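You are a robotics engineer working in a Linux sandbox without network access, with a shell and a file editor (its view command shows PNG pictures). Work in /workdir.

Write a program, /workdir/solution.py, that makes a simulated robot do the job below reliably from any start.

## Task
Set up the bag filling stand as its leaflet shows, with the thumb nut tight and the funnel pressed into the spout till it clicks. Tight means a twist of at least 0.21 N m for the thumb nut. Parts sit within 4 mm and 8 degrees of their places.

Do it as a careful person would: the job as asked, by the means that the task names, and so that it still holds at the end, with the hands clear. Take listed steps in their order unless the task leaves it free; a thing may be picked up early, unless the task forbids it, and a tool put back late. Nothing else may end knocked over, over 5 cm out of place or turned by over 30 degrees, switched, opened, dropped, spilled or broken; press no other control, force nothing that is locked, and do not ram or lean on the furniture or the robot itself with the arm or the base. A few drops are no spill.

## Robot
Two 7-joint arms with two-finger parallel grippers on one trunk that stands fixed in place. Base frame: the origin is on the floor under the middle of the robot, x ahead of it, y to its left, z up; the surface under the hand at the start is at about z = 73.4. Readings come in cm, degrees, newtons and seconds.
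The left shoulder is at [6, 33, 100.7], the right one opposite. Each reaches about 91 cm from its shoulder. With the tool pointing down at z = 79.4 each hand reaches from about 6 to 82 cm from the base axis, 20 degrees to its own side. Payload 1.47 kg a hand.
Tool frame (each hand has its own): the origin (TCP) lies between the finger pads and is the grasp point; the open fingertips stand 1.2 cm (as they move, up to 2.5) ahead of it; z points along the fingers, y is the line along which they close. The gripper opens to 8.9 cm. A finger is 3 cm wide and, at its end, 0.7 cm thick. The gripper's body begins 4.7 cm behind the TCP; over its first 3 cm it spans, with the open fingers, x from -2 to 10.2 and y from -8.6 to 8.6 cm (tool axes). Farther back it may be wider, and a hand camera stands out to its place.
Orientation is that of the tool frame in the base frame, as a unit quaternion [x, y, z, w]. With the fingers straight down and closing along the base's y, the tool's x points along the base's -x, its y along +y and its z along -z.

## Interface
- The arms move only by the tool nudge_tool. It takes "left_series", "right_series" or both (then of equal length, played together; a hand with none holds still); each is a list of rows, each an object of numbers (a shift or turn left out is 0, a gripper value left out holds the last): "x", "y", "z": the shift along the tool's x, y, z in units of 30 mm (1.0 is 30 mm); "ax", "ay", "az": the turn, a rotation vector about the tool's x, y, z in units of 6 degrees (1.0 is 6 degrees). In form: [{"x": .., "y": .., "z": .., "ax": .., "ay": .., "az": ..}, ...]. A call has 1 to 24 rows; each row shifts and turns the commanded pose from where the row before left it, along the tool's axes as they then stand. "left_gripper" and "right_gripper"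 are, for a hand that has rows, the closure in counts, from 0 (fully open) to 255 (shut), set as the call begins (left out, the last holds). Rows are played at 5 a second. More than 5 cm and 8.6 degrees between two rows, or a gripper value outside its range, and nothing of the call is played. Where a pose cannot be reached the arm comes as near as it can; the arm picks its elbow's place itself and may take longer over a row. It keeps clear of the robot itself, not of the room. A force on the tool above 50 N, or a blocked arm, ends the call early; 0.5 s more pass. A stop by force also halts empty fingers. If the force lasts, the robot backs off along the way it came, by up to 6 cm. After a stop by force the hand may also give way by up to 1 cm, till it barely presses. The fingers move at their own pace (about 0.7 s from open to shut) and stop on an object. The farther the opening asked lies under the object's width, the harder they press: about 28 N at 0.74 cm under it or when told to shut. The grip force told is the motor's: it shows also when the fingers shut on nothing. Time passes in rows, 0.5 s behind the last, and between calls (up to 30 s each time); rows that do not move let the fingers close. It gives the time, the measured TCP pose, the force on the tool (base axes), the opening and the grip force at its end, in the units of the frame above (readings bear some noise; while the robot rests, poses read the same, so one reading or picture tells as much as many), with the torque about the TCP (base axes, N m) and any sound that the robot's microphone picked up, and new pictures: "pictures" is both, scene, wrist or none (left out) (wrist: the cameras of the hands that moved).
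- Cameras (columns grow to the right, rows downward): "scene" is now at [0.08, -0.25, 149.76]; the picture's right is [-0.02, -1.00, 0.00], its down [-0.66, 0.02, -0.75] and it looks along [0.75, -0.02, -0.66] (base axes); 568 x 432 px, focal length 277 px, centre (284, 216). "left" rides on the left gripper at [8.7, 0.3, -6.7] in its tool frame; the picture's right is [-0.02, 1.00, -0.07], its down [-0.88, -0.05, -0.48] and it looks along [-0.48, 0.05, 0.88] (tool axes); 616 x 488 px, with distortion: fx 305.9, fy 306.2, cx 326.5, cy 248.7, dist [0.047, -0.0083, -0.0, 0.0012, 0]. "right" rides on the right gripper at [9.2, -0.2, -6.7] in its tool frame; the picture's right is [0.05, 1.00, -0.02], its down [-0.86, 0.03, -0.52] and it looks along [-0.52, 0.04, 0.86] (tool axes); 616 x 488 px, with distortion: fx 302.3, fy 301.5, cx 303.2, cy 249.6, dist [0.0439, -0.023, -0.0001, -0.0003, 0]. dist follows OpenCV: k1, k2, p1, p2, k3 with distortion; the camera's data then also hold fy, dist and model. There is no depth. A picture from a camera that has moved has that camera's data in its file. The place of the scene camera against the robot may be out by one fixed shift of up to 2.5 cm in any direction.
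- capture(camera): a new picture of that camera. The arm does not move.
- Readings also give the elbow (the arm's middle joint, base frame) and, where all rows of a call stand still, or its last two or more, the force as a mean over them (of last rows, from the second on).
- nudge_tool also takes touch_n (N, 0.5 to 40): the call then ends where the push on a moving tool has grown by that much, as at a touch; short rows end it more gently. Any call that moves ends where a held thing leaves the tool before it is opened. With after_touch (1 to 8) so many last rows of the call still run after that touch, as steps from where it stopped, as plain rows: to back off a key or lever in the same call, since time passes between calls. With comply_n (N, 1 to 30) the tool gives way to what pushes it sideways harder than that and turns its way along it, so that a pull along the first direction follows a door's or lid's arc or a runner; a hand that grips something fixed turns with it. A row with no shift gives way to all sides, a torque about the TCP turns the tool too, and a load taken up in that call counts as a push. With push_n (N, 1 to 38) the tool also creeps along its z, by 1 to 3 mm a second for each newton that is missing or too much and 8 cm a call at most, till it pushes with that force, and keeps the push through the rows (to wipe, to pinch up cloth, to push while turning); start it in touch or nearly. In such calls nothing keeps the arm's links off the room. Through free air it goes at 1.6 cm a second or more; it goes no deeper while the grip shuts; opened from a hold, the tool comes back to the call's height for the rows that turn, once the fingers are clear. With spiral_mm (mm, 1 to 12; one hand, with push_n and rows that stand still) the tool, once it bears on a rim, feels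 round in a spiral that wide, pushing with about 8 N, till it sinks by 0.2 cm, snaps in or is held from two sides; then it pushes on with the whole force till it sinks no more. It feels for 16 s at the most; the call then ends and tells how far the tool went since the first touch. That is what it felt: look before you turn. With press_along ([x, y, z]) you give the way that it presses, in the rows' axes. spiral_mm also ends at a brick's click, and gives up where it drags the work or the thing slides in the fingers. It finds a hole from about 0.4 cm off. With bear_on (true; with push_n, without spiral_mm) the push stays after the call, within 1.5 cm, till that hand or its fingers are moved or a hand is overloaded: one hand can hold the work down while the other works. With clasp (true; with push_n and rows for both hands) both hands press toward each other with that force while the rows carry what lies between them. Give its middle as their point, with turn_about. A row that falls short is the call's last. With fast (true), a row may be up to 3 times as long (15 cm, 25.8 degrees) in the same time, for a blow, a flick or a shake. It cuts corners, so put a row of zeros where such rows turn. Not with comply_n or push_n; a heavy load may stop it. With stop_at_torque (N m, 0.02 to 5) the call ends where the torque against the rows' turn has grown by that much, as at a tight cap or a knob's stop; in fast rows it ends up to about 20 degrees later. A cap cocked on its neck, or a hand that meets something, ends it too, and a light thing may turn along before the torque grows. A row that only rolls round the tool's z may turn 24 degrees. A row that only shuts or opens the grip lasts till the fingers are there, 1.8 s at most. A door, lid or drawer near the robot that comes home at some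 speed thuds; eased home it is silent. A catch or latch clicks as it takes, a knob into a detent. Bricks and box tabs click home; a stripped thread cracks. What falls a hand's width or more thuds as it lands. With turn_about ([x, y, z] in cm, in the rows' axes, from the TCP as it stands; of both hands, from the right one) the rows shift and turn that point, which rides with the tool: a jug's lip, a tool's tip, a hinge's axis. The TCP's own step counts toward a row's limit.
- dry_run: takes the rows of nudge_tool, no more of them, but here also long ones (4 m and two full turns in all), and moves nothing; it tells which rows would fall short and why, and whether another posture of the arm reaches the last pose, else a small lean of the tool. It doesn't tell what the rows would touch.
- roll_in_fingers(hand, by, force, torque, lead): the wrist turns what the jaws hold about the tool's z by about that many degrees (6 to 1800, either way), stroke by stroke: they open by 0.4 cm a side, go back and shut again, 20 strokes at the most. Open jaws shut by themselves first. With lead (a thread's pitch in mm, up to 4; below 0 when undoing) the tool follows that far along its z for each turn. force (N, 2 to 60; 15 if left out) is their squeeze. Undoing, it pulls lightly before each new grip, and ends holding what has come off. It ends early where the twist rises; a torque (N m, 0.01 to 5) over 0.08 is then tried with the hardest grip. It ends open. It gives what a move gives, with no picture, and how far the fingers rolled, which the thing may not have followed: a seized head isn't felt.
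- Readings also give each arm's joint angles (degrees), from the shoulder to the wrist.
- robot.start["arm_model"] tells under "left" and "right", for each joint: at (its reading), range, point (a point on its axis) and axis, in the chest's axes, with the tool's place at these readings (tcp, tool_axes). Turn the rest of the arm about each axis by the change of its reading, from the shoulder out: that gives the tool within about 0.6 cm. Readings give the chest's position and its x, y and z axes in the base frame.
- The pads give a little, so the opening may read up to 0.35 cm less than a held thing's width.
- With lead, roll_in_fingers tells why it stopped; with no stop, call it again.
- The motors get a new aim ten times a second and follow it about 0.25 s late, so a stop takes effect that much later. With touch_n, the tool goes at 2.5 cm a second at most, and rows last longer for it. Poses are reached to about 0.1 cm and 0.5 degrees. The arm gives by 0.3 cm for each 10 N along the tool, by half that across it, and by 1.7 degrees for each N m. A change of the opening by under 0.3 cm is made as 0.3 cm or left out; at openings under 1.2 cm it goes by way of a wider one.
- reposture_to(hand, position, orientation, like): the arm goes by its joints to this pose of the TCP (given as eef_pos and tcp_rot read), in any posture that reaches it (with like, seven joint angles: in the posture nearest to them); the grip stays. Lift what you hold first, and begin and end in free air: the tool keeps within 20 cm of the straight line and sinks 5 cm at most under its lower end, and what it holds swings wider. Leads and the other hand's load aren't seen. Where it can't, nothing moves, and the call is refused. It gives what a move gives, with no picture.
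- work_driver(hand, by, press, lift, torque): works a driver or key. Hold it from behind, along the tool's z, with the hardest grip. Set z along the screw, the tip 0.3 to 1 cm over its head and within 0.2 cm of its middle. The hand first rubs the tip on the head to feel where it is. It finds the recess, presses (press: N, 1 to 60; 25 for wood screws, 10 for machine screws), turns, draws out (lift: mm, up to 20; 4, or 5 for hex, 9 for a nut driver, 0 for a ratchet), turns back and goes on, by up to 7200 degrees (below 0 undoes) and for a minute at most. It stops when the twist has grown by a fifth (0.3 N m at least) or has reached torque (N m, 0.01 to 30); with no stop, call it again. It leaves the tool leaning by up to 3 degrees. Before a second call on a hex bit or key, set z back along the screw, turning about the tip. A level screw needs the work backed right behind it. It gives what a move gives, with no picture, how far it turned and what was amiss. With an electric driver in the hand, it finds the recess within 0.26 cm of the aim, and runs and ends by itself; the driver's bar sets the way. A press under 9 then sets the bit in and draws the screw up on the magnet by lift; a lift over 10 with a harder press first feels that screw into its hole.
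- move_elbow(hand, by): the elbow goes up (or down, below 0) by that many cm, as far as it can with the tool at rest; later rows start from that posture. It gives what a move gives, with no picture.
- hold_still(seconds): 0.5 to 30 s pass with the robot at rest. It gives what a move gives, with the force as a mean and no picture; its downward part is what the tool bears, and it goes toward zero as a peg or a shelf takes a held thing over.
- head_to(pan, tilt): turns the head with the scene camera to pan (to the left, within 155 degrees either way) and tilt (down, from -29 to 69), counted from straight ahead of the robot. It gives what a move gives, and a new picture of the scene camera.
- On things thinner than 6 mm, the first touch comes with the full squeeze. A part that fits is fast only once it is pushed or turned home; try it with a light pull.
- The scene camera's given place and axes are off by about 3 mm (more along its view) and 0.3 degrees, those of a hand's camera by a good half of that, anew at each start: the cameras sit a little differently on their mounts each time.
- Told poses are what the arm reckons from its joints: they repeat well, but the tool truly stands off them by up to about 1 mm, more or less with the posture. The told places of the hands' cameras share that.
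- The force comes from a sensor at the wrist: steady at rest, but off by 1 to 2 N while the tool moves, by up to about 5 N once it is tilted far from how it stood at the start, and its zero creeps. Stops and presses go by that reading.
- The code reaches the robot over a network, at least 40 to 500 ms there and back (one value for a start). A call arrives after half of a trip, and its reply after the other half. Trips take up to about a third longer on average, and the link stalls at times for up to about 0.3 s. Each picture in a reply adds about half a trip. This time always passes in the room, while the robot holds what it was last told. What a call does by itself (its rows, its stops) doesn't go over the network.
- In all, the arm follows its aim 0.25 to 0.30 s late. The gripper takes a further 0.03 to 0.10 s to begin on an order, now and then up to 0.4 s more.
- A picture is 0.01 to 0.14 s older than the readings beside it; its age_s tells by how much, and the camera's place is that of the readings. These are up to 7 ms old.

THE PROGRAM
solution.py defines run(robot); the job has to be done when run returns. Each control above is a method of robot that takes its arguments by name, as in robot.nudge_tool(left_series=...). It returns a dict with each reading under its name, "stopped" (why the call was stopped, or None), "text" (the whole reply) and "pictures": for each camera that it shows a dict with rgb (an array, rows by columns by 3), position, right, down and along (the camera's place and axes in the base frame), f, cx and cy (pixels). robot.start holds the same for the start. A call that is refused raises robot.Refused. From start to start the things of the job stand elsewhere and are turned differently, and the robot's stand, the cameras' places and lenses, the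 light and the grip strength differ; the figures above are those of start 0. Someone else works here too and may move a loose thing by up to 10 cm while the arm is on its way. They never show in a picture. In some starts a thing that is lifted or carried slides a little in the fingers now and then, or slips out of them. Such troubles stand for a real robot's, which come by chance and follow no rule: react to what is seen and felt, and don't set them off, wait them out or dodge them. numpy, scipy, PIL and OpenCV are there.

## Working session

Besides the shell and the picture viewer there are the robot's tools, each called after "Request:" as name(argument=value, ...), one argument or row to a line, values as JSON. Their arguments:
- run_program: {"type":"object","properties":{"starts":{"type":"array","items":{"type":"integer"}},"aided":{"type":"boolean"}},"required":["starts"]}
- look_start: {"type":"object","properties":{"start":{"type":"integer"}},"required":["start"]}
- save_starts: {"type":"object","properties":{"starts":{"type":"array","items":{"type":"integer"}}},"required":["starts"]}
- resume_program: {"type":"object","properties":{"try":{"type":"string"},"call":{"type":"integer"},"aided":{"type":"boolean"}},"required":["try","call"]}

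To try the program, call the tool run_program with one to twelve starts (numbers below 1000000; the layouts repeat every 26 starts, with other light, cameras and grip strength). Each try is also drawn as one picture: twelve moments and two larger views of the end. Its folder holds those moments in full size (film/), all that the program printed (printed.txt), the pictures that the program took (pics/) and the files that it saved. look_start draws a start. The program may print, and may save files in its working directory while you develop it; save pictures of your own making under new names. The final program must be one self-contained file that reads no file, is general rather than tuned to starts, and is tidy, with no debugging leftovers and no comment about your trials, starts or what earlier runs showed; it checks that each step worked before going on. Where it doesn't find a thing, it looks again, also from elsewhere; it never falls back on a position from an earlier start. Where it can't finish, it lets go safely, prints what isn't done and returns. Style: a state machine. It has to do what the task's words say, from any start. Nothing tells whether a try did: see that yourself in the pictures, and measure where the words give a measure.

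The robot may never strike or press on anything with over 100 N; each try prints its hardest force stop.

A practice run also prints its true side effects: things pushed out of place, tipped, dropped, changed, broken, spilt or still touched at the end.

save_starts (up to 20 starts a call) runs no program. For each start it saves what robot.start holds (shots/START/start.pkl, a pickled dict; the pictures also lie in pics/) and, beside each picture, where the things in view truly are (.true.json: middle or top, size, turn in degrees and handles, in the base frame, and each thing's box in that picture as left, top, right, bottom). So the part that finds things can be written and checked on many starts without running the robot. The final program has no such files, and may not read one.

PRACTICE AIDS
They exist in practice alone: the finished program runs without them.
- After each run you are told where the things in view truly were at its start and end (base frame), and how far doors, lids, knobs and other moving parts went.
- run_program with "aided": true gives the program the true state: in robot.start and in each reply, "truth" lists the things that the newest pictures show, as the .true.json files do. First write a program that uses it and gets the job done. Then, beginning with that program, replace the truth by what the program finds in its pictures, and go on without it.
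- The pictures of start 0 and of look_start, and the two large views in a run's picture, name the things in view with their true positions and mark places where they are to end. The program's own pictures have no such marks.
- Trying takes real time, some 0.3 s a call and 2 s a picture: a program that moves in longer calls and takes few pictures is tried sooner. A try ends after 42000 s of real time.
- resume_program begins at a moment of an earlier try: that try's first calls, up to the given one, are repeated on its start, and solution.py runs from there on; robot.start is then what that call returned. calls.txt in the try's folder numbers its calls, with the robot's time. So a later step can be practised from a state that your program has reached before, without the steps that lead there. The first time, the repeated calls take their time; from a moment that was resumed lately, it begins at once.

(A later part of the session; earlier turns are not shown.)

View /workdir/dev/m.png

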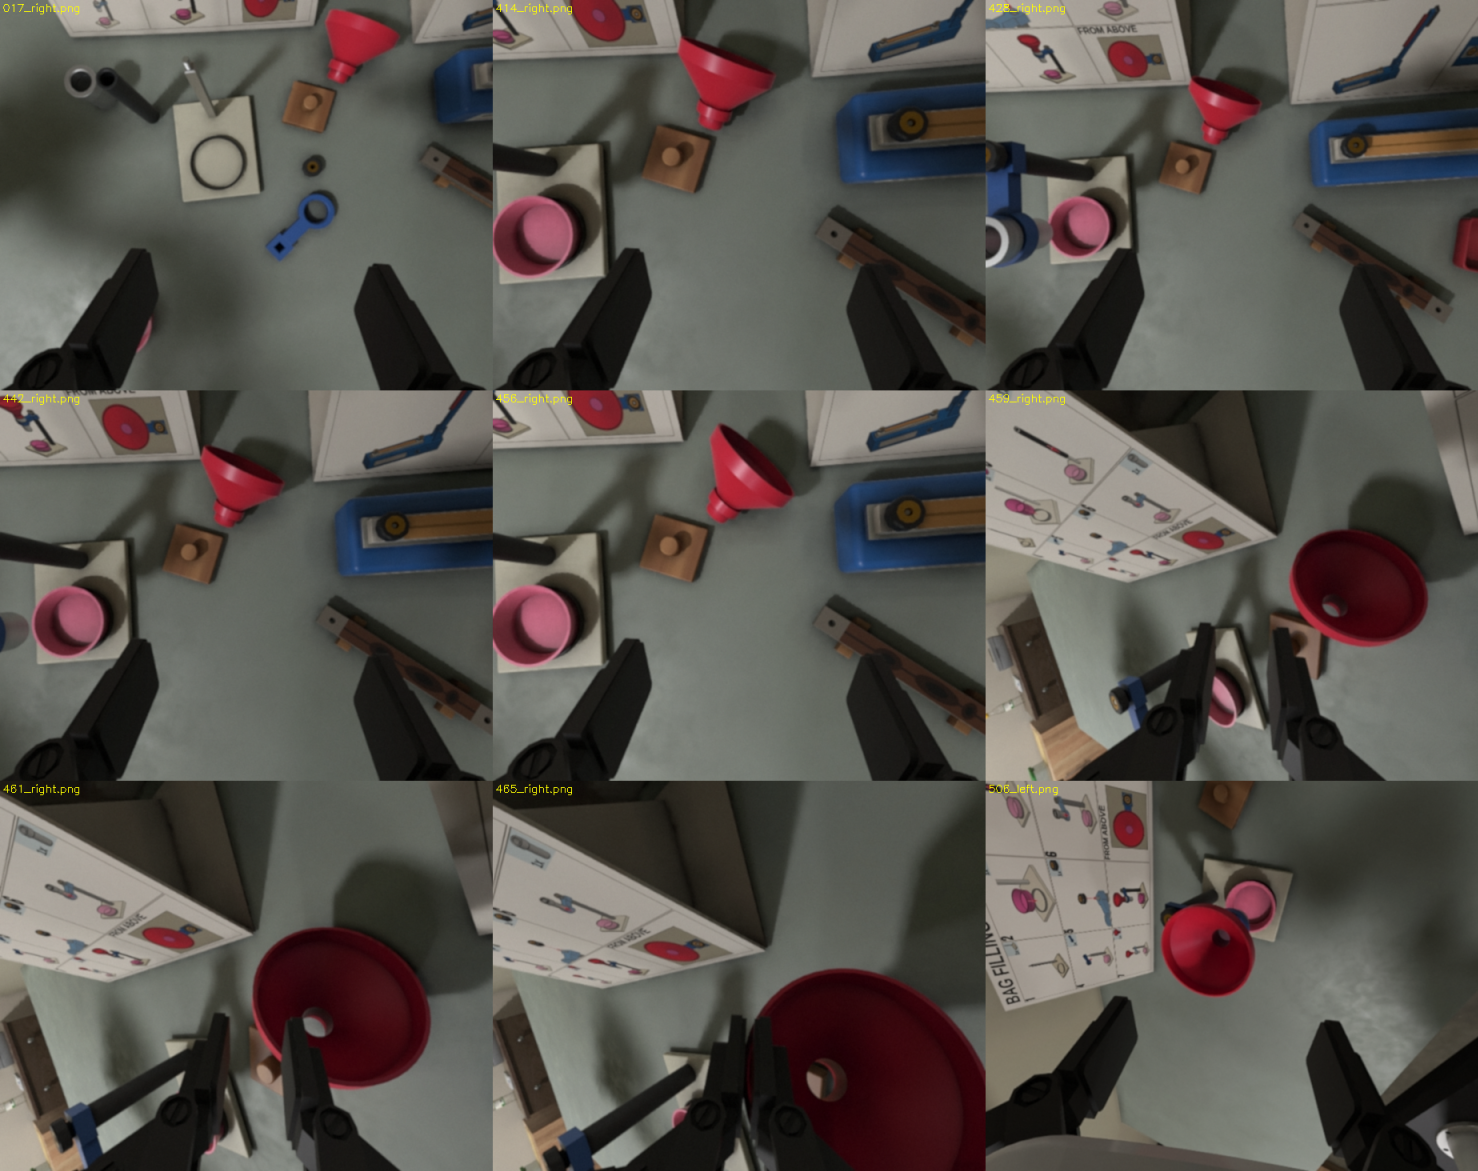

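```bash
cd /workdir && cat dev/wrap.py && cat dev/show.sh && cat src/f_hand.py src/g_planner.py && sh dev/build.sh
```

```text
# ---- development wrapper
import pickle, time, os, sys, traceback, glob
np.set_printoptions(precision=2,suppress=True,linewidth=200)
TN={BASE:'filling stand base',FUNNEL:'filling funnel'}
_T0=time.time(); _LIMIT=[1500]; _T={}; _N=[0]; _L=[None]
def dbg(*a):
    if _L[0] is None: _L[0]=open('dbg.txt','w')
    _print(*a,file=_L[0],flush=True)
_print=print
def print(*a): _print(*a); dbg('>>',*a)
_call=Link.call
def call(self,control,**a):
    if time.time()-_T0>_LIMIT[0]: raise RuntimeError('watchdog')
    rep=_call(self,control,**a); _N[0]+=1
    for o in rep.get('truth') or []: _T[o['name']]=dict(o,n=_N[0])
    if _T.get(TN[BASE],{}).get('n')==_N[0]: dbg('BASE',*_T[TN[BASE]]['centre'][:2],_T[TN[BASE]]['yaw'])
    ex={k:(v[15:110] if k=='stopped' else v) for k,v in rep.items() if v is not None and not k.startswith(('left_','right_','chest','head','stopped in')) and 'joints allow' not in k and k not in('text','truth','pictures','t')}
    if control!='capture':
        s='left' if 'left_series' in a or a.get('hand')=='left' else 'right'; r=self.readings
        dbg('    #%d t%.0f %s %s rows%d'%(_N[0],r['t'],sys._getframe(2).f_code.co_name,s[0],len(a.get(s+'_series',[]))),{k:v for k,v in a.items() if 'series' not in k and k!='press_along'},r[s+'_eef_pos'],'F',r.get(s+'_mean force') or r[s+'_ft_force'],'T',r[s+'_wrist_torque'],'w',r[s+'_width'],r[s+'_grip_force'],ex or '',*(['q',np.int32(r[s+'_joint angles'])] if sys._getframe(2).f_code.co_name=='travel' else []))
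    else: dbg('    #%d capture'%_N[0])
    return rep
Link.call=call
def err(p,pose=None):
    o=_T.get(TN.get(p.name,p.name)); pose=p.pose if pose is None else pose
    if pose is None: return ''
    if not o or o['n']<_N[0]: return '%s at %s tilt %.1f'%(p.name,apply(pose,p.shape.middle),angle_between(pose[:3,2],Z))
    return '%s err %s tilt %.1f/%s'%(p.name,apply(pose,p.shape.middle)-o['centre'],angle_between(pose[:3,2],Z),o['tilt'])+('' if p.round else ' yaw %.1f/%s'%(wrap(heading(pose[:3,0])-90),o['yaw']))
_fh=fit_held
def fit_held(part,grip,views,scr):
    t=time.time(); sc,g=_fh(part,grip,views,scr); d=g@inv(grip); dbg('  held %.2f'%sc,'d',apply(d,1.7*Z)-1.7*Z,turn_vector(d),err(part,views.hand.pose@g),'%.1fs'%(time.time()-t)); return sc,g
def _wrapw(name):
    f=getattr(World,name)
    def g(self,*a,**k):
        t=time.time(); r=f(self,*a,**k); p=a[0] if isinstance(a[0],Part) else self.parts[NUT if 'nut' in name else BASE]; V=a[1] if isinstance(a[0],Part) or name=='calibrate' else a[0]
        dbg('  '+name,r,p.name,'like %.2f'%(self.scored(p,p.pose,V)[0] if p.pose is not None else 0),err(p),'%.1fs'%(time.time()-t),*(['scale %.3f table %.2f'%(self.scale,self.table)] if name=='calibrate' else ['offset',p.pose[:3,3]-self.seat(p)[:3,3]] if name=='seated' else ['gap %.2f'%self.nut_gap()] if name=='track_nut' else [])); return r
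    setattr(World,name,g)
for _n in('locate','track','track_stand','track_nut','calibrate','seated','locate_base'):
    if hasattr(World,_n): _wrapw(_n)
_pt=plan_transfer
def plan_transfer(*a):
    t=time.time(); p=_pt(*a); p.hand and dbg('  plan',a[2].name,'%.1f'%p.cost,p.hand.side,'pitch %.0f'%angle_between(p.hold.pose[:3,2],-Z),'yaw/lean',*yaw_and_lean(p.take),'staged' if p.target is not None else '','%.1fs'%(time.time()-t)); return p
class _P(pickle.Pickler):
    def persistent_id(s,o): return 'link' if isinstance(o,Link) else ('c',o.__name__) if isinstance(o,type) and globals().get(o.__name__) is o else None
def run(robot):
    global _T0
    _T0=t0=time.time(); job=Job(robot); state=job.survey; cfg={}
    exec(open('/workdir/dev/cfg.py').read(),globals(),cfg); _LIMIT[0]=cfg.get('LIMIT',1500)
    if robot.start['t']>1 and 'RESUME' in cfg:
        class U(pickle.Unpickler):
            def persistent_load(s,i): return job.link if i=='link' else globals()[i[1]]
        f=glob.glob('/workdir/runs/%s/st_%03d_*.pkl'%cfg['RESUME'][:2]); f=[x for x in f if cfg['RESUME'][2] in x][0]
        job.__dict__.update(U(open(f,'rb')).load()); state=getattr(job,cfg['RESUME'][2]); _N[0]=cfg['RESUME'][1]+_N[0]
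    if cfg.get('DROP'):
        todo=list(cfg['DROP']); rnd=np.random.default_rng(); _play=Hand.play
        def play(h,poses,opening=None,**o):
            if h.part and h.part.name in todo and sys._getframe(2).f_code.co_name=='carry':
                todo.remove(h.part.name); k=max(1,len(poses)-int(rnd.integers(0,5))); dbg('FORCED DROP',h.part.name,k,len(poses))
                _play(h,poses[:k]); return _play(h,[h.pose,shift(rnd.normal(size=3)*[.5,.5,0])@h.pose],h.opening+1.5)
            return _play(h,poses,opening,**o)
        Hand.play=play
    def traced(f):
        def g():
            dbg('STATE',f.__name__,'call',_N[0],'real %.0f'%(time.time()-t0))
            if f.__name__ in cfg['SAVE']: _P(open('st_%03d_%s.pkl'%(_N[0],f.__name__),'wb')).dump(dict({k:v for k,v in job.__dict__.items() if not callable(v)},_readings={k:v for k,v in job.link.readings.items() if k!='pictures'}))
            if 'HOOK' in cfg and cfg['HOOK'](job,f.__name__): return None
            return f()
        return g
    first=state.__name__
    for n in STATES: setattr(job,n,traced(getattr(job,n)))
    try: job.run(getattr(job,first))
    except Exception: dbg(traceback.format_exc()); raise
# usage: show.sh run from_call to_call [width]
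awk -v a=$2 -v b=$3 '{ if (match($0,/^ *#[0-9]+/)) n=substr($1,2)+0; if (n>=a && n<=b) print }' /workdir/runs/$1*/dbg.txt | grep -v ' capture$\|^BASE' | sed "s/ (\(left\|right\) hand): / /; s/the force on the tool changed by as much as was asked[^']*/TOUCH/; s/'\(left\|right\)_gripper'/g/; s/; the commanded[^']*//; s/{'hand.*orientation[^}]*}/REPOSTURE/; s/^ *//; s/, / /g" | cut -c1-${4:-200}
# ----------------------------------------------------------------------------
# Moving a hand
# ----------------------------------------------------------------------------

class Setback(Exception):
    """A step did not go as meant; the state machine decides how to go on."""


GIVE = np.array([0.025, 0.025, 0.04])
FINGERS_DOWN = frame(np.diag([1., -1, -1]))


def tool_pose(position, yaw, lean=(0, 0, 0)):
    """Fingers down with the camera toward yaw, then leant by a level rotation vector."""
    return shift(position) @ turn(lean) @ turn(Z * yaw) @ FINGERS_DOWN


def yaw_and_lean(pose):
    lean = swing(-Z, pose[:3, 2])
    return heading((turn(-lean) @ pose)[:3, 0]), lean


def between(start, goal, step=4.0, extra_turns=0):
    """Poses from just after start to goal, near enough to each other to be rows."""
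    (yaw, lean), (end_yaw, end_lean) = yaw_and_lean(start), yaw_and_lean(goal)
    way, spin, tip = goal[:3, 3] - start[:3, 3], wrap(end_yaw - yaw) + 360 * extra_turns, end_lean - lean
    count = int(max(np.linalg.norm(way) / step, (abs(spin) + np.linalg.norm(tip)) / 8.2)) + 1
    return [tool_pose(start[:3, 3] + t * way, yaw + t * spin, lean + t * tip)
            for t in np.arange(1, count + 1) / count]


class Link:
    """The robot's controls, with the newest readings and the sounds heard."""

    def __init__(self, robot):
        self.robot, self.readings, self.sounds = robot, robot.start, []

    def call(self, control, **arguments):
        try:
            reply = getattr(self.robot, control)(**arguments)
        except self.robot.Refused as refusal:
            raise Setback(f'{control} was refused: {refusal}') from refusal
        if 'left_eef_pos' in reply:
            self.readings = reply
        self.sounds.append(str(reply.get('heard', '')))
        return reply

    def heard(self, *sounds):
        return any(sound in heard for sound in sounds for heard in self.sounds)


class Hand:
    """One arm with its gripper and camera, the part that it holds, and that part's pose in the tool's frame."""

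    def __init__(self, link, side):
        self.link, self.side = link, side
        start = link.robot.start
        chest = frame(np.transpose(start['chest axes']), start['chest position'])
        self.arm = Arm(start['arm_model'][side], chest)
        picture = start['pictures'].get(side) or link.call('capture', camera=side)['pictures'][side]
        self.mount = inv(self.pose) @ camera_pose(picture)
        self.correction, self.zero = np.eye(4), np.zeros(6)
        self.part = self.grip = None
        self.outward = np.sign(self.arm.shoulder[1])
        self.parking = tool_pose(self.arm.shoulder + (28, 24 * self.outward, 4), 0)
        self.halt = tool_pose(self.arm.shoulder + (50, -10 * self.outward, 7), 0)

    def reading(self, name):
        return np.array(self.link.readings[f'{self.side}_{name}'], float)

    @property
    def pose(self):
        return frame(Rotation.from_quat(self.reading('tcp_rot')).as_matrix(), self.reading('eef_pos'))

    @property
    def opening(self):
        return float(self.reading('width'))

    def boxes(self, opening=None):
        return gripper_boxes(self.opening if opening is None else opening, self.mount[:3, 3])

    def load(self):
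        return apply(self.grip, self.part.shape.skin) if self.part else None

    def rows(self, poses):
        steps = [inv(a) @ b for a, b in zip([self.pose, *poses], poses)]
        return [dict(zip(('x', 'y', 'z', 'ax', 'ay', 'az'), np.r_[step[:3, 3] / 3, turn_vector(step) / 6].tolist()))
                for step in steps]

    def play(self, poses, opening=None, **options):
        """Runs through the poses and gives the last reply; ends at the first stop."""
        rows = self.rows(poses)
        if opening is not None:
            options[f'{self.side}_gripper'] = int(np.clip(round(255 * (1 - opening / FULL_OPENING)), 0, 255))
        for first in range(0, len(rows), 24):
            reply = self.link.call('nudge_tool', **{f'{self.side}_series': rows[first:first + 24]}, **options)
            if reply['stopped']:
                break
        if self.part and not self.holds_something():
            raise Setback(f'the {self.part.name} has slipped out of the fingers')
        return reply

    def move(self, goal, step=4.0, **options):
        return self.play(between(self.pose, goal, step), **options)

    def lower(self, depth, force):
        """Goes down by that depth, slowly toward the end, or until it touches with that force."""
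        near, end = (shift(-way * Z) @ self.pose for way in (max(depth - 1.6, 0), depth))
        return self.play(between(self.pose, near, 0.3) + between(near, end, 0.17), touch_n=force)

    def bear(self, force, poses, **options):
        """Runs through the poses while pressing down with that force."""
        return self.play(poses, push_n=force, press_along=(-self.pose[2, :3]).tolist(), **options)

    def settle(self, goal, tolerance=0.09):
        """Goes to a nearby goal and takes up what the joints' friction left over."""
        for _ in range(3):
            error = inv(self.pose) @ goal
            if max(np.linalg.norm(error[:3, 3]), np.linalg.norm(turn_vector(error)) / 8) > tolerance:
                self.move(goal, 1.0)

    def look(self):
        return View(self, self.link.call('capture', camera=self.side)['pictures'][self.side])

    def camera_at(self, eye, yaw, lean):
        """The tool pose of that yaw and lean which puts the camera at the eye."""
        pose = tool_pose((0, 0, 0), yaw, lean)
        return shift(eye - apply(pose, self.mount[:3, 3])) @ pose

    def looking_at(self, point, distance, yaw, lean):
        sight = (tool_pose((0, 0, 0), yaw, lean) @ self.mount)[:3, :3] @ unit((0, -0.1, 1))
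        return self.camera_at(point - distance * sight, yaw, lean)

    def tare(self):
        self.zero = np.r_[self.force + self.zero[:3], self.reading('wrist_torque')]

    @property
    def force(self):
        steady = self.link.readings.get(f'{self.side}_mean force') is not None
        return self.reading('mean force' if steady else 'ft_force') - self.zero[:3]

    def torque_about(self, point):
        return self.reading('wrist_torque') - self.zero[3:] + np.cross(self.pose[:3, 3] - point, self.force) / 100

    def relax(self):
        """Gives way until the tool presses on nothing."""
        for _ in range(7):
            if np.linalg.norm(self.force) > 2:
                self.play([shift(GIVE * self.force) @ self.pose] * 4)

    def holds_something(self):
        return self.opening > 0.25 and self.reading('grip_force') > 8

    def set_opening(self, opening):
        return self.play([self.pose], opening)

    def let_go(self):
        """Takes the strain off the fingers, opens them a little and draws them back."""
        part, self.part = self.part, None
        self.relax()
        if part:
            part.pose = self.pose @ self.grip
        self.set_opening(self.opening + RELEASE)
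        self.move(self.within_reach(self.pose @ shift(-BACK_OFF * Z), 0.7), 1.0)

    def can_follow(self, poses, margin):
        track = self.arm.follow(self.reading('joint angles'), [self.pose, *poses])
        spare = np.minimum(track - self.arm.limits[:, 0], self.arm.limits[:, 1] - track)
        return bool((spare >= np.minimum(margin, spare[0] - 2)).all() and np.abs(np.diff(track, axis=0)).max() < 28)

    def straighten(self, space):
        """Where there is room, brings a strayed elbow straight up, and so the joints well within their ranges."""
        pose, joints = self.pose, self.reading('joint angles')
        posture = self.arm.posture(pose)
        way = [self.arm.forward(angles)[0] for angles in np.linspace(joints, posture, 8)]
        if (np.abs(posture - joints).max() > 30 and abs(posture[6]) < 130 and pose[2, 3] > space.table + 12
                and min(space.gap(step, self.boxes(), self.load()) for step in way) > 2.5):
            with contextlib.suppress(Setback):
                self.link.call('reposture_to', hand=self.side, position=pose[:3, 3].tolist(), like=posture.tolist(),
                               orientation=Rotation.from_matrix(pose[:3, :3]).as_quat().tolist())

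    def within_reach(self, pose, slack=1.0):
        """The pose, drawn toward the shoulder as far as it takes to reach it."""
        inward = unit((self.arm.shoulder - pose[:3, 3]) * [1, 1, 0])
        for _ in range(4):
            pose = shift(inward * max(0, slack - self.arm.slack(pose))) @ pose
        return pose


# ----------------------------------------------------------------------------
# Free space: ways to travel, to take a part and to put it down
# ----------------------------------------------------------------------------

class Space:
    """The table and the points above it that a hand and its load must keep off."""

    def __init__(self, table, points):
        self.table, self.points, self.tree = table, points, cKDTree(points)

    def gap(self, pose, boxes, load=None):
        """The least distance of the gripper and its load (points in the tool's frame) from things."""
        near = self.points[self.tree.query_ball_point(apply(pose, -13 * Z), 28)]
        gap = gap_to_boxes(apply(inv(pose), near), boxes)
        if load is not None:
            load = apply(pose, load)
            gap = min(gap, self.tree.query(load, distance_upper_bound=4)[0].min(), load[:, 2].min() - self.table)
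        return gap

    def over_table(self, pose, boxes):
        """Whether the fingers are off the table and the rest of the hand well off it."""
        heights = pose[2, 3] + (boxes * pose[2, :3]).min(1).sum(1) - self.table
        return heights[[0, 1, 4, 5]].min() > 0.1 and np.delete(heights, [0, 1, 4, 5]).min() > 1.0

    def route(self, hand, goal, opening, clearance, margin):
        """The lowest way up, across and down to the goal with that clearance, and that margin, if any, in the joints.

        From under something, the way up begins with a step aside.
        """
        start, boxes, load = hand.pose, hand.boxes(max(hand.opening, opening or 0)), hand.load()
        ends = [min(0.6, self.gap(pose, boxes, load) - 0.4) for pose in (start, goal)]
        if ends[1] < -0.7:
            return None
        slack = min(1.5, hand.arm.slack(start), hand.arm.slack(goal))
        covered = min(self.gap(shift(rise * Z) @ start, boxes, load) for rise in range(1, 16)) < ends[0]
        asides = [[]] + [between(start, shift(5 * way) @ start, 1.5) for way in (-X, Y, -Y, X) if covered]
        for aside, height, turns in itertools.product(asides, self.table + np.arange(6, 46, 3), (0, 1, -1)):
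            foot = [start, *aside][-1]
            over = [shift(Z * max(0, height - pose[2, 3])) @ pose for pose in (foot, goal)]
            legs = [aside + between(foot, over[0], 3.2), between(*over, 3.8, turns), between(over[1], goal, 3.2)]
            if len(legs[1]) > 55:
                continue
            legs = [[hand.within_reach(pose, slack) for pose in leg] for leg in legs]
            needs = [ends[0]] * len(legs[0]) + [clearance] * len(legs[1]) + [ends[1]] * len(legs[2])
            path = sum(legs, [])
            if (all(self.gap(pose, boxes, load) >= need for pose, need in zip(path, needs))
                    and (margin is None or hand.can_follow(path, margin))):
                return path
        return None

    def best_pose(self, hand, poses, opening, rise=0.0, extra=0.0, least_gap=0.15):
        """The cost and index of the best of the tool poses, each to be left backward and reached from above."""
        arm, boxes, most_lean = hand.arm, hand.boxes(opening), 73 if hand.part else 66
        variants = np.array([poses, poses @ shift(-BACK_OFF * Z), shift(rise * Z) @ poses])
        slack, roll = arm.slack(variants), np.abs(arm.roll(variants)).max(0)
        lean = np.degrees(np.arccos(np.clip(-poses[:, 2, 2], -1, 1)))
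        costs = (extra + (lean / 35) ** 2 + (roll / 160) ** 4 + np.maximum(0, 1 - slack.min(0) / 5) ** 2 * 3
                 + np.maximum(0, slack.max(0) - 32) / 8)
        out_of_reach = ((slack < 1.0) | (slack > 44) | arm.crowds_other_arm(variants)).any(0)
        costs[out_of_reach | (roll > arm.ROLL_LIMIT) | (lean > most_lean)] = np.inf
        best = np.inf, None
        for index in np.argsort(costs):
            if costs[index] >= best[0]:
                break
            if not self.over_table(poses[index], boxes):
                continue
            swept = boxes - np.array([BACK_OFF * Z, 0 * Z])
            gap = self.gap(poses[index], swept)
            cost = costs[index] + 4 * max(0, 1 - gap / 3) ** 2
            if gap > least_gap and cost < best[0]:
                best = cost, index
        return best


STATES= ['align', 'approach', 'carry', 'check_nut', 'check_stand', 'choose', 'drag', 'grip_nut', 'insert', 'inspect', 'press_funnel', 'put_back', 'reach_nut', 'recover', 'search', 'set_down', 'survey', 'swing_back', 'take', 'tighten_nut', 'touch_funnel', 'turn_nut']
```

Request:
run_program(
  starts=[51,77,103,129,46,47,48,49,50,75,76,68],
  aided=true,
)

```text
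start 51: the program ran to its end; ended at 772 s after 411 calls; force stops 0; side effects: none; picture: runs/036_start51/film.png
truly, at the start (base frame, cm): spill dish middle [36.9, 15.3, 73.3], turned 38.0 degrees; spacer sleeve middle [70.2, 14.1, 78.6], turned -59.0 degrees; ring arm middle [53.3, -11.2, 72.8], turned 47.0 degrees; bag spout middle [72.7, 22.0, 75.2], turned -94.0 degrees; thumb nut middle [62.8, -12.7, 72.7], turned 139.0 degrees; filling funnel middle [80.0, -16.8, 75.2], turned -94.0 degrees; filling stand base middle [65.1, 2.9, 80.6], turned -80.0 degrees; burnt bar middle [59.5, -39.7, 73.8], turned -120.0 degrees; funnel rest middle [72.6, -11.6, 73.5], turned -14.0 degrees; bar rest middle [59.5, -39.7, 72.6], turned -120.0 degrees; terminal nut middle [75.3, -34.1, 80.7], turned -84.0 degrees
truly, at the end (base frame, cm): spill dish middle [62.9, 2.7, 74.5], turned 17.0 degrees; spacer sleeve middle [70.9, 3.9, 79.8], turned -51.0 degrees; ring arm middle [66.3, 3.3, 87.1], turned -83.0 degrees; bag spout middle [62.9, 3.0, 86.3], turned -41.0 degrees; thumb nut middle [70.9, 3.8, 88.6], turned -122.0 degrees; filling funnel middle [62.9, 3.0, 92.0], turned -25.0 degrees; scrap tray middle [61.8, -66.0, 73.1], turned -98.0 degrees; burnt bar middle [59.5, -39.7, 73.8], turned -120.0 degrees; bar rest middle [59.5, -39.7, 72.6], turned -120.0 degrees
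truly, parts that move: sealer press arm turns from 0 (shut) to 100 (open) degrees: 100 at the start, 100 to 100 on the way, 100 at the end
The stand base is found.
The spill dish is in its place.
The spacer sleeve is in its place.
The ring arm is in its place.
The thumb nut is in its place.
The thumb nut is tight at 0.38 N m.
The bag spout is in its place.
Setback: the funnel had to be drawn into the open.
Setback: the funnel had to be drawn into the open.
The funnel is in its place.
The funnel has clicked into the spout.
The bag filling stand is set up.

start 77: the program ran to its end; ended at 989 s after 454 calls; force stops 0; side effects: none; picture: runs/036_start77/film.png
truly, at the start (base frame, cm): spill dish middle [36.9, 15.3, 73.3], turned 38.0 degrees; spacer sleeve middle [70.2, 14.1, 78.6], turned -59.0 degrees; ring arm middle [53.3, -11.2, 72.8], turned 47.0 degrees; bag spout middle [72.7, 22.0, 75.2], turned -94.0 degrees; thumb nut middle [62.8, -12.7, 72.7], turned 139.0 degrees; filling funnel middle [80.0, -16.8, 75.2], turned -94.0 degrees; terminal nut middle [75.3, -34.1, 80.7], turned -84.0 degrees; burnt bar middle [59.5, -39.7, 73.8], turned -120.0 degrees; bar rest middle [59.5, -39.7, 72.6], turned -120.0 degrees; new bar middle [76.5, -44.7, 79.3], turned -84.0 degrees; funnel rest middle [72.6, -11.6, 73.5], turned -14.0 degrees; bag sealer middle [76.6, -48.5, 78.2], turned -84.0 degrees; terminal nut middle [77.7, -55.2, 80.7], turned -84.0 degrees; filling stand base middle [65.1, 2.9, 80.6], turned -80.0 degrees; sealer press arm middle [78.9, -66.1, 99.3], turned to 100.0 degrees (shut 0.0, open 100.0)
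truly, at the end (base frame, cm): spill dish middle [62.8, 2.5, 74.5], turned 8.0 degrees; spacer sleeve middle [70.6, 3.9, 79.8], turned -5.0 degrees; ring arm middle [66.2, 3.1, 87.1], turned -80.0 degrees; bag spout middle [62.8, 2.5, 86.3], turned -41.0 degrees; thumb nut middle [70.7, 3.9, 88.6], turned -81.0 degrees; filling funnel middle [80.4, -17.4, 75.2], turned -94.0 degrees; scrap tray middle [61.8, -66.0, 73.1], turned -98.0 degrees; burnt bar middle [59.5, -39.7, 73.8], turned -120.0 degrees; bar rest middle [59.5, -39.7, 72.6], turned -120.0 degrees
truly, parts that move: sealer press arm turns from 0 (shut) to 100 (open) degrees: 100 at the start, 100 to 100 on the way, 100 at the end
The stand base is found.
The spill dish is in its place.
The spacer sleeve is in its place.
The ring arm is in its place.
The thumb nut is in its place.
The thumb nut is tight at 0.33 N m.
The bag spout is in its place.
Setback: the funnel had to be drawn into the open.
Setback: the funnel had to be drawn into the open.
Setback: the funnel had to be drawn into the open.
Setback: the funnel had to be drawn into the open.
Setback: the funnel had to be drawn into the open.
Setback: the funnel had to be drawn into the open.
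Setback: the funnel had to be drawn into the open.
Setback: the funnel had to be drawn into the open.
Setback: the funnel had to be drawn into the open.
Not done: the funnel is not in its place; the funnel has not clicked.

start 103: the program ran to its end; ended at 891 s after 427 calls; force stops 0; side effects: none; picture: runs/036_start103/film.png
truly, at the start (base frame, cm): spill dish middle [36.9, 15.3, 73.3], turned 38.0 degrees; spacer sleeve middle [70.2, 14.1, 78.6], turned -59.0 degrees; ring arm middle [53.3, -11.2, 72.8], turned 47.0 degrees; bag spout middle [72.7, 22.0, 75.2], turned -94.0 degrees; thumb nut middle [62.8, -12.7, 72.7], turned 139.0 degrees; filling funnel middle [80.0, -16.8, 75.2], turned -94.0 degrees; burnt bar middle [59.5, -39.7, 73.8], turned -120.0 degrees; bar rest middle [59.5, -39.7, 72.6], turned -120.0 degrees; terminal nut middle [75.3, -34.1, 80.7], turned -84.0 degrees; funnel rest middle [72.6, -11.6, 73.5], turned -14.0 degrees
truly, at the end (base frame, cm): spill dish middle [62.9, 2.7, 74.5], turned 17.0 degrees; spacer sleeve middle [70.8, 3.7, 79.8], turned -52.0 degrees; ring arm middle [66.3, 3.2, 87.1], turned -82.0 degrees; bag spout middle [62.8, 2.8, 86.2], turned -43.0 degrees; thumb nut middle [70.8, 3.8, 88.6], turned -135.0 degrees; filling funnel middle [62.8, 2.8, 92.0], turned -24.0 degrees; scrap tray middle [61.8, -66.0, 73.1], turned -98.0 degrees; burnt bar middle [59.5, -39.7, 73.8], turned -120.0 degrees; bar rest middle [59.5, -39.7, 72.6], turned -120.0 degrees
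truly, parts that move: sealer press arm turns from 0 (shut) to 100 (open) degrees: 100 at the start, 100 to 100 on the way, 100 at the end
The stand base is found.
The spill dish is in its place.
The spacer sleeve is in its place.
The ring arm is in its place.
The thumb nut is in its place.
The thumb nut is tight at 0.34 N m.
The bag spout is in its place.
Setback: the funnel had to be drawn into the open.
Setback: the funnel had to be drawn into the open.
The funnel is in its place.
The funnel has clicked into the spout.
The bag filling stand is set up.

start 129: the program ran to its end; ended at 889 s after 455 calls; force stops 0; side effects: none; picture: runs/036_start129/film.png
truly, at the start (base frame, cm): spill dish middle [36.9, 15.3, 73.3], turned 38.0 degrees; spacer sleeve middle [70.2, 14.1, 78.6], turned -59.0 degrees; ring arm middle [53.3, -11.2, 72.8], turned 47.0 degrees; bag spout middle [72.7, 22.0, 75.2], turned -94.0 degrees; thumb nut middle [62.8, -12.7, 72.7], turned 139.0 degrees; filling funnel middle [80.0, -16.8, 75.2], turned -94.0 degrees; terminal nut middle [75.3, -34.1, 80.7], turned -84.0 degrees; burnt bar middle [59.5, -39.7, 73.8], turned -120.0 degrees; bar rest middle [59.5, -39.7, 72.6], turned -120.0 degrees; new bar middle [76.5, -44.7, 79.3], turned -84.0 degrees; funnel rest middle [72.6, -11.6, 73.5], turned -14.0 degrees; bag sealer middle [76.6, -48.5, 78.2], turned -84.0 degrees; filling stand base middle [65.1, 2.9, 80.6], turned -80.0 degrees; terminal nut middle [77.7, -55.2, 80.7], turned -84.0 degrees; sealer leaflet middle [94.8, -46.8, 84.8], turned -84.0 degrees; sealer press arm middle [78.9, -66.1, 99.3], turned to 100.0 degrees (shut 0.0, open 100.0)
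truly, at the end (base frame, cm): spill dish middle [63.3, 3.4, 74.5], turned -2.0 degrees; spacer sleeve middle [71.3, 3.9, 79.8], turned -55.0 degrees; ring arm middle [66.7, 3.7, 87.1], turned -88.0 degrees; bag spout middle [63.2, 3.6, 86.3], turned -46.0 degrees; thumb nut middle [71.3, 3.9, 88.6], turned -84.0 degrees; filling funnel middle [63.2, 3.6, 92.0], turned -27.0 degrees; scrap tray middle [61.8, -66.0, 73.1], turned -98.0 degrees; burnt bar middle [59.5, -39.7, 73.8], turned -120.0 degrees; bar rest middle [59.5, -39.7, 72.6], turned -120.0 degrees
truly, parts that move: sealer press arm turns from 0 (shut) to 100 (open) degrees: 100 at the start, 100 to 100 on the way, 100 at the end
The stand base is found.
The spill dish is in its place.
The spacer sleeve is in its place.
The ring arm is in its place.
The thumb nut is in its place.
The thumb nut is tight at 0.34 N m.
The bag spout is in its place.
Setback: the funnel had to be drawn into the open.
Setback: the funnel had to be drawn into the open.
Setback: the funnel had to be drawn into the open.
Setback: the funnel had to be drawn into the open.
Setback: the funnel had to be drawn into the open.
Setback: the fingers met something on their way to the funnel.
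The funnel is in its place.
The funnel has clicked into the spout.
The bag filling stand is set up.

start 46: the program ran to its end; ended at 648 s after 393 calls; force stops 0; side effects: none; picture: runs/036_start46/film.png
truly, at the start (base frame, cm): spill dish middle [46.5, 7.2, 74.4], turned 150.0 degrees; spacer sleeve middle [69.9, 10.4, 79.9], turned -118.0 degrees; ring arm middle [51.0, -24.1, 73.9], turned 8.0 degrees; bag spout middle [65.1, 14.3, 76.4], turned -71.0 degrees; thumb nut middle [55.7, -11.3, 73.9], turned -8.0 degrees; filling funnel middle [57.4, -27.9, 77.1], turned -125.0 degrees; burnt bar middle [55.8, -47.2, 74.9], turned -126.0 degrees
truly, at the end (base frame, cm): spill dish middle [66.7, -9.7, 75.7], turned 115.0 degrees; spacer sleeve middle [74.3, -6.5, 81.2], turned -123.0 degrees; ring arm middle [69.9, -8.4, 88.7], turned -66.0 degrees; bag spout middle [66.6, -9.9, 87.8], turned -137.0 degrees; thumb nut middle [74.2, -6.5, 90.2], turned -104.0 degrees; filling funnel middle [66.6, -9.9, 93.7], turned -85.0 degrees; burnt bar middle [55.8, -47.2, 74.9], turned -126.0 degrees; bar rest middle [55.8, -47.2, 73.8], turned -126.0 degrees; scrap tray middle [51.9, -79.4, 74.2], turned -107.0 degrees
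The stand base is found.
The spill dish is in its place.
The spacer sleeve is in its place.
The ring arm is in its place.
The thumb nut is in its place.
The thumb nut is tight at 0.34 N m.
The bag spout is in its place.
The funnel is in its place.
The funnel has clicked into the spout.
The bag filling stand is set up.

start 47: the program ran to its end; ended at 999 s after 751 calls; force stops 0; side effects: none; picture: runs/036_start47/film.png
truly, at the start (base frame, cm): spill dish middle [67.5, 21.7, 73.7], turned 81.0 degrees; spacer sleeve middle [71.6, 8.9, 78.7], turned -98.0 degrees; ring arm middle [59.2, -0.2, 73.2], turned 6.0 degrees; bag spout middle [45.7, 11.1, 75.5], turned -85.0 degrees; thumb nut middle [62.0, -16.8, 73.1], turned -19.0 degrees; filling funnel middle [50.4, -1.7, 76.2], turned -3.0 degrees; burnt bar middle [67.4, -43.9, 74.2], turned -78.0 degrees; bar rest middle [67.4, -43.9, 73.1], turned -78.0 degrees; funnel rest middle [79.6, -16.5, 73.8], turned -85.0 degrees; filling stand base middle [73.1, -0.3, 80.7], turned -83.0 degrees
truly, at the end (base frame, cm): spill dish middle [71.1, -0.7, 74.9], turned 88.0 degrees; spacer sleeve middle [78.7, 0.4, 79.9], turned -104.0 degrees; ring arm middle [74.4, -0.3, 86.9], turned -82.0 degrees; bag spout middle [71.0, -0.8, 86.1], turned -124.0 degrees; thumb nut middle [78.7, 0.4, 88.3], turned -138.0 degrees; filling funnel middle [71.0, -0.8, 91.6], turned -13.0 degrees
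The stand base is found.
The spill dish is in its place.
The spacer sleeve is in its place.
The ring arm is in its place.
The thumb nut is in its place.
The thumb nut is tight at 0.33 N m.
The bag spout is in its place.
The funnel is in its place.
The funnel has clicked into the spout.
The bag filling stand is set up.

start 48: the program ran to its end; ended at 663 s after 411 calls; force stops 0; side effects: none; picture: runs/036_start48/film.png
truly, at the start (base frame, cm): spill dish middle [38.1, 11.0, 74.4], turned -78.0 degrees; spacer sleeve middle [74.4, 11.1, 79.8], turned -100.0 degrees; ring arm middle [50.3, -3.2, 73.9], turned 7.0 degrees; bag spout middle [50.0, 11.2, 76.4], turned -61.0 degrees; thumb nut middle [58.0, 17.2, 73.8], turned -175.0 degrees; filling funnel middle [47.8, -12.2, 77.1], turned 23.0 degrees; funnel rest middle [67.8, -24.3, 74.6], turned -151.0 degrees; filling stand base middle [66.9, -4.8, 81.9], turned -104.0 degrees; terminal nut middle [70.4, -39.6, 80.9], turned -92.0 degrees; burnt bar middle [57.9, -45.3, 74.8], turned -71.0 degrees; bar rest middle [57.9, -45.3, 73.7], turned -71.0 degrees
truly, at the end (base frame, cm): spill dish middle [64.8, -4.9, 75.7], turned -104.0 degrees; spacer sleeve middle [72.9, -6.5, 81.1], turned -113.0 degrees; ring arm middle [68.3, -5.6, 88.6], turned -100.0 degrees; bag spout middle [64.8, -5.0, 87.7], turned -116.0 degrees; thumb nut middle [72.9, -6.4, 90.1], turned -128.0 degrees; filling funnel middle [64.8, -5.0, 93.6], turned 135.0 degrees; sealer press arm middle [69.6, -68.6, 97.7], turned to 100.0 degrees (shut 0.0, open 100.0); scrap tray middle [53.5, -71.4, 74.2], turned -92.0 degrees; burnt bar middle [57.9, -45.3, 74.8], turned -71.0 degrees; bar rest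 middle [57.9, -45.3, 73.7], turned -71.0 degrees; terminal nut middle [69.9, -58.7, 80.9], turned -92.0 degrees; new bar middle [70.1, -49.2, 79.7], turned -92.0 degrees
truly, parts that move: sealer press arm turns from 0 (shut) to 100 (open) degrees: 100 at the start, 100 to 100 on the way, 100 at the end
The stand base is found.
The spill dish is in its place.
The spacer sleeve is in its place.
The ring arm is in its place.
The thumb nut is in its place.
The thumb nut is tight at 0.36 N m.
The bag spout is in its place.
The funnel is in its place.
The funnel has clicked into the spout.
The bag filling stand is set up.

start 49: the program ran to its end; ended at 676 s after 346 calls; force stops 0; side effects: none; picture: runs/036_start49/film.png
truly, at the start (base frame, cm): spill dish middle [66.3, 20.3, 74.3], turned -11.0 degrees; spacer sleeve middle [56.6, 13.8, 79.3], turned -87.0 degrees; ring arm middle [52.8, 29.0, 73.8], turned -35.0 degrees; bag spout middle [52.2, -3.0, 76.1], turned 105.0 degrees; thumb nut middle [59.2, -12.8, 73.8], turned 96.0 degrees; filling funnel middle [74.0, -13.6, 76.8], turned -2.0 degrees; filling stand base middle [62.7, 3.5, 81.3], turned -148.0 degrees
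truly, at the end (base frame, cm): spill dish middle [61.5, 5.3, 75.5], turned -9.0 degrees; spacer sleeve middle [65.6, -1.0, 80.5], turned -103.0 degrees; ring arm middle [63.3, 2.6, 87.5], turned -148.0 degrees; bag spout middle [61.5, 5.4, 86.7], turned 136.0 degrees; thumb nut middle [65.6, -1.1, 89.0], turned 47.0 degrees; filling funnel middle [61.5, 5.4, 92.2], turned -1.0 degrees; scrap tray middle [54.5, -67.9, 74.2], turned -101.0 degrees; burnt bar middle [51.9, -38.1, 74.7], turned -41.0 degrees; bar rest middle [51.9, -38.1, 73.7], turned -41.0 degrees; sealer press arm middle [70.7, -73.6, 96.9], turned to 100.0 degrees (shut 0.0, open 100.0)
truly, parts that move: sealer press arm turns from 0 (shut) to 100 (open) degrees: 100 at the start, 100 to 100 on the way, 100 at the end
The stand base is found.
Setback: the spill dish has slipped out of the fingers.
The spill dish is in its place.
The spacer sleeve is in its place.
The ring arm is in its place.
Setback: the thumb nut has slipped out of the fingers.
The thumb nut is in its place.
The thumb nut is tight at 0.36 N m.
The bag spout is in its place.
The funnel is in its place.
The funnel has clicked into the spout.
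The bag filling stand is set up.

start 50: the program ran to its end; ended at 633 s after 364 calls; force stops 0; side effects: none; picture: runs/036_start50/film.png
truly, at the start (base frame, cm): spill dish middle [76.0, 32.8, 73.6], turned 39.0 degrees; spacer sleeve middle [66.0, 17.3, 78.7], turned -93.0 degrees; ring arm middle [55.7, -11.2, 73.1], turned 45.0 degrees; bag spout middle [54.1, 17.4, 75.5], turned -31.0 degrees; thumb nut middle [54.5, 9.8, 73.1], turned 85.0 degrees; filling funnel middle [79.5, -14.0, 76.1], turned 68.0 degrees; terminal nut middle [74.4, -25.7, 80.9], turned -73.0 degrees; burnt bar middle [61.4, -33.0, 74.1], turned -46.0 degrees; bar rest middle [61.4, -33.0, 73.0], turned -46.0 degrees; funnel rest middle [75.8, -3.9, 73.8], turned 103.0 degrees
truly, at the end (base frame, cm): spill dish middle [70.6, 9.3, 74.8], turned 31.0 degrees; spacer sleeve middle [77.9, 12.2, 80.0], turned -68.0 degrees; ring arm middle [73.7, 10.5, 87.1], turned -68.0 degrees; bag spout middle [70.5, 9.2, 86.3], turned -43.0 degrees; thumb nut middle [77.9, 12.2, 88.6], turned -2.0 degrees; filling funnel middle [70.5, 9.2, 91.9], turned 89.0 degrees
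truly, parts that move: sealer press arm turns from 0 (shut) to 100 (open) degrees: 100 at the start, 100 to 100 on the way, 100 at the end
The stand base is found.
The spill dish is in its place.
The spacer sleeve is in its place.
The ring arm is in its place.
The thumb nut is in its place.
The thumb nut is tight at 0.34 N m.
The bag spout is in its place.
The funnel is in its place.
The funnel has clicked into the spout.
The bag filling stand is set up.

start 75: the program ran to its end; ended at 683 s after 339 calls; force stops 0; side effects: none; picture: runs/036_start75/film.png
truly, at the start (base frame, cm): spill dish middle [66.3, 20.3, 74.3], turned -11.0 degrees; spacer sleeve middle [56.6, 13.8, 79.3], turned -87.0 degrees; ring arm middle [52.8, 29.0, 73.8], turned -35.0 degrees; bag spout middle [52.2, -3.0, 76.1], turned 105.0 degrees; thumb nut middle [59.2, -12.8, 73.8], turned 96.0 degrees; filling funnel middle [74.0, -13.6, 76.8], turned -2.0 degrees; filling stand base middle [62.7, 3.5, 81.3], turned -148.0 degrees; funnel rest middle [68.7, -17.1, 74.5], turned -93.0 degrees; burnt bar middle [51.9, -38.1, 74.7], turned -41.0 degrees; bar rest middle [51.9, -38.1, 73.7], turned -41.0 degrees
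truly, at the end (base frame, cm): spill dish middle [61.5, 5.3, 75.5], turned -38.0 degrees; spacer sleeve middle [65.7, -1.1, 80.5], turned -102.0 degrees; ring arm middle [63.4, 2.6, 87.5], turned -148.0 degrees; bag spout middle [61.6, 5.4, 86.7], turned 142.0 degrees; thumb nut middle [65.7, -1.1, 89.0], turned 81.0 degrees; filling funnel middle [61.6, 5.4, 92.2], turned 12.0 degrees; scrap tray middle [54.5, -67.9, 74.2], turned -101.0 degrees; burnt bar middle [51.9, -38.1, 74.7], turned -41.0 degrees; bar rest middle [51.9, -38.1, 73.7], turned -41.0 degrees; sealer press arm middle [70.7, -73.6, 96.9], turned to 100.0 degrees (shut 0.0, open 100.0); terminal nut middle [71.5, -64.1, 80.6], turned -95.0 degrees
truly, parts that move: sealer press arm turns from 0 (shut) to 100 (open) degrees: 100 at the start, 100 to 100 on the way, 100 at the end
The stand base is found.
The spill dish is in its place.
The spacer sleeve is in its place.
The ring arm is in its place.
The thumb nut is in its place.
The thumb nut is tight at 0.33 N m.
Setback: the bag spout has slipped out of the fingers.
The bag spout is in its place.
The funnel is in its place.
The funnel has clicked into the spout.
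The bag filling stand is set up.

start 76: the program ran to its end; ended at 624 s after 373 calls; force stops 0; side effects: none; picture: runs/036_start76/film.png
truly, at the start (base frame, cm): spill dish middle [76.0, 32.8, 73.6], turned 39.0 degrees; spacer sleeve middle [66.0, 17.3, 78.7], turned -93.0 degrees; ring arm middle [55.7, -11.2, 73.1], turned 45.0 degrees; bag spout middle [54.1, 17.4, 75.5], turned -31.0 degrees; thumb nut middle [54.5, 9.8, 73.1], turned 85.0 degrees; filling funnel middle [79.5, -14.0, 76.1], turned 68.0 degrees; terminal nut middle [74.4, -25.7, 80.9], turned -73.0 degrees; burnt bar middle [61.4, -33.0, 74.1], turned -46.0 degrees; funnel rest middle [75.8, -3.9, 73.8], turned 103.0 degrees; bar rest middle [61.4, -33.0, 73.0], turned -46.0 degrees; filling stand base middle [72.5, 9.9, 80.8], turned -65.0 degrees
truly, at the end (base frame, cm): spill dish middle [70.6, 9.7, 74.8], turned 23.0 degrees; spacer sleeve middle [77.6, 13.5, 80.0], turned -94.0 degrees; ring arm middle [73.6, 11.4, 87.1], turned -62.0 degrees; bag spout middle [70.6, 9.9, 86.3], turned -33.0 degrees; thumb nut middle [77.5, 13.5, 88.6], turned 0.0 degrees; filling funnel middle [70.6, 9.9, 91.9], turned 80.0 degrees
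truly, parts that move: sealer press arm turns from 0 (shut) to 100 (open) degrees: 100 at the start, 100 to 100 on the way, 100 at the end
The stand base is found.
The spill dish is in its place.
The spacer sleeve is in its place.
The ring arm is in its place.
The thumb nut is in its place.
The thumb nut is tight at 0.36 N m.
The bag spout is in its place.
The funnel is in its place.
The funnel has clicked into the spout.
The bag filling stand is set up.

start 68: the program ran to its end; ended at 700 s after 401 calls; force stops 0; side effects: none; picture: runs/036_start68/film.png
truly, at the start (base frame, cm): spill dish middle [70.9, 9.5, 73.8], turned -177.0 degrees; spacer sleeve middle [59.5, -5.6, 78.9], turned -110.0 degrees; ring arm middle [78.8, -4.5, 73.3], turned 47.0 degrees; bag spout middle [47.7, -26.5, 75.7], turned -2.0 degrees; thumb nut middle [55.3, -13.0, 73.3], turned -52.0 degrees; filling funnel middle [56.1, -32.0, 76.3], turned -16.0 degrees; filling stand base middle [71.5, -17.8, 80.9], turned -61.0 degrees
truly, at the end (base frame, cm): spill dish middle [69.7, -18.2, 75.0], turned -168.0 degrees; spacer sleeve middle [76.7, -15.2, 80.1], turned -113.0 degrees; ring arm middle [72.8, -17.0, 87.2], turned -66.0 degrees; bag spout middle [69.7, -18.3, 86.3], turned 11.0 degrees; thumb nut middle [76.8, -15.2, 88.6], turned -176.0 degrees; filling funnel middle [69.7, -18.3, 91.8], turned -49.0 degrees; sealer press arm middle [52.5, -84.7, 98.3], turned to 100.0 degrees (shut 0.0, open 100.0); burnt bar middle [51.3, -52.1, 74.4], turned -116.0 degrees; bar rest middle [51.3, -52.1, 73.2], turned -116.0 degrees; new bar middle [59.1, -65.5, 79.5], turned -109.0 degrees; terminal nut middle [55.9, -74.9, 80.8], turned -109.0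 degrees; terminal nut middle [62.4, -56.0, 80.8], turned -109.0 degrees; bag sealer middle [57.7, -68.8, 78.4], turned -109.0 degrees; scrap tray middle [38.4, -84.4, 73.7], turned -98.0 degrees
truly, parts that move: sealer press arm turns from 0 (shut) to 100 (open) degrees: 100 at the start, 100 to 100 on the way, 100 at the end
The stand base is found.
The spill dish is in its place.
The spacer sleeve is in its place.
The ring arm is in its place.
The thumb nut is in its place.
The thumb nut is tight at 0.34 N m.
The bag spout is in its place.
The funnel is in its place.
The funnel has clicked into the spout.
The bag filling stand is set up.
```

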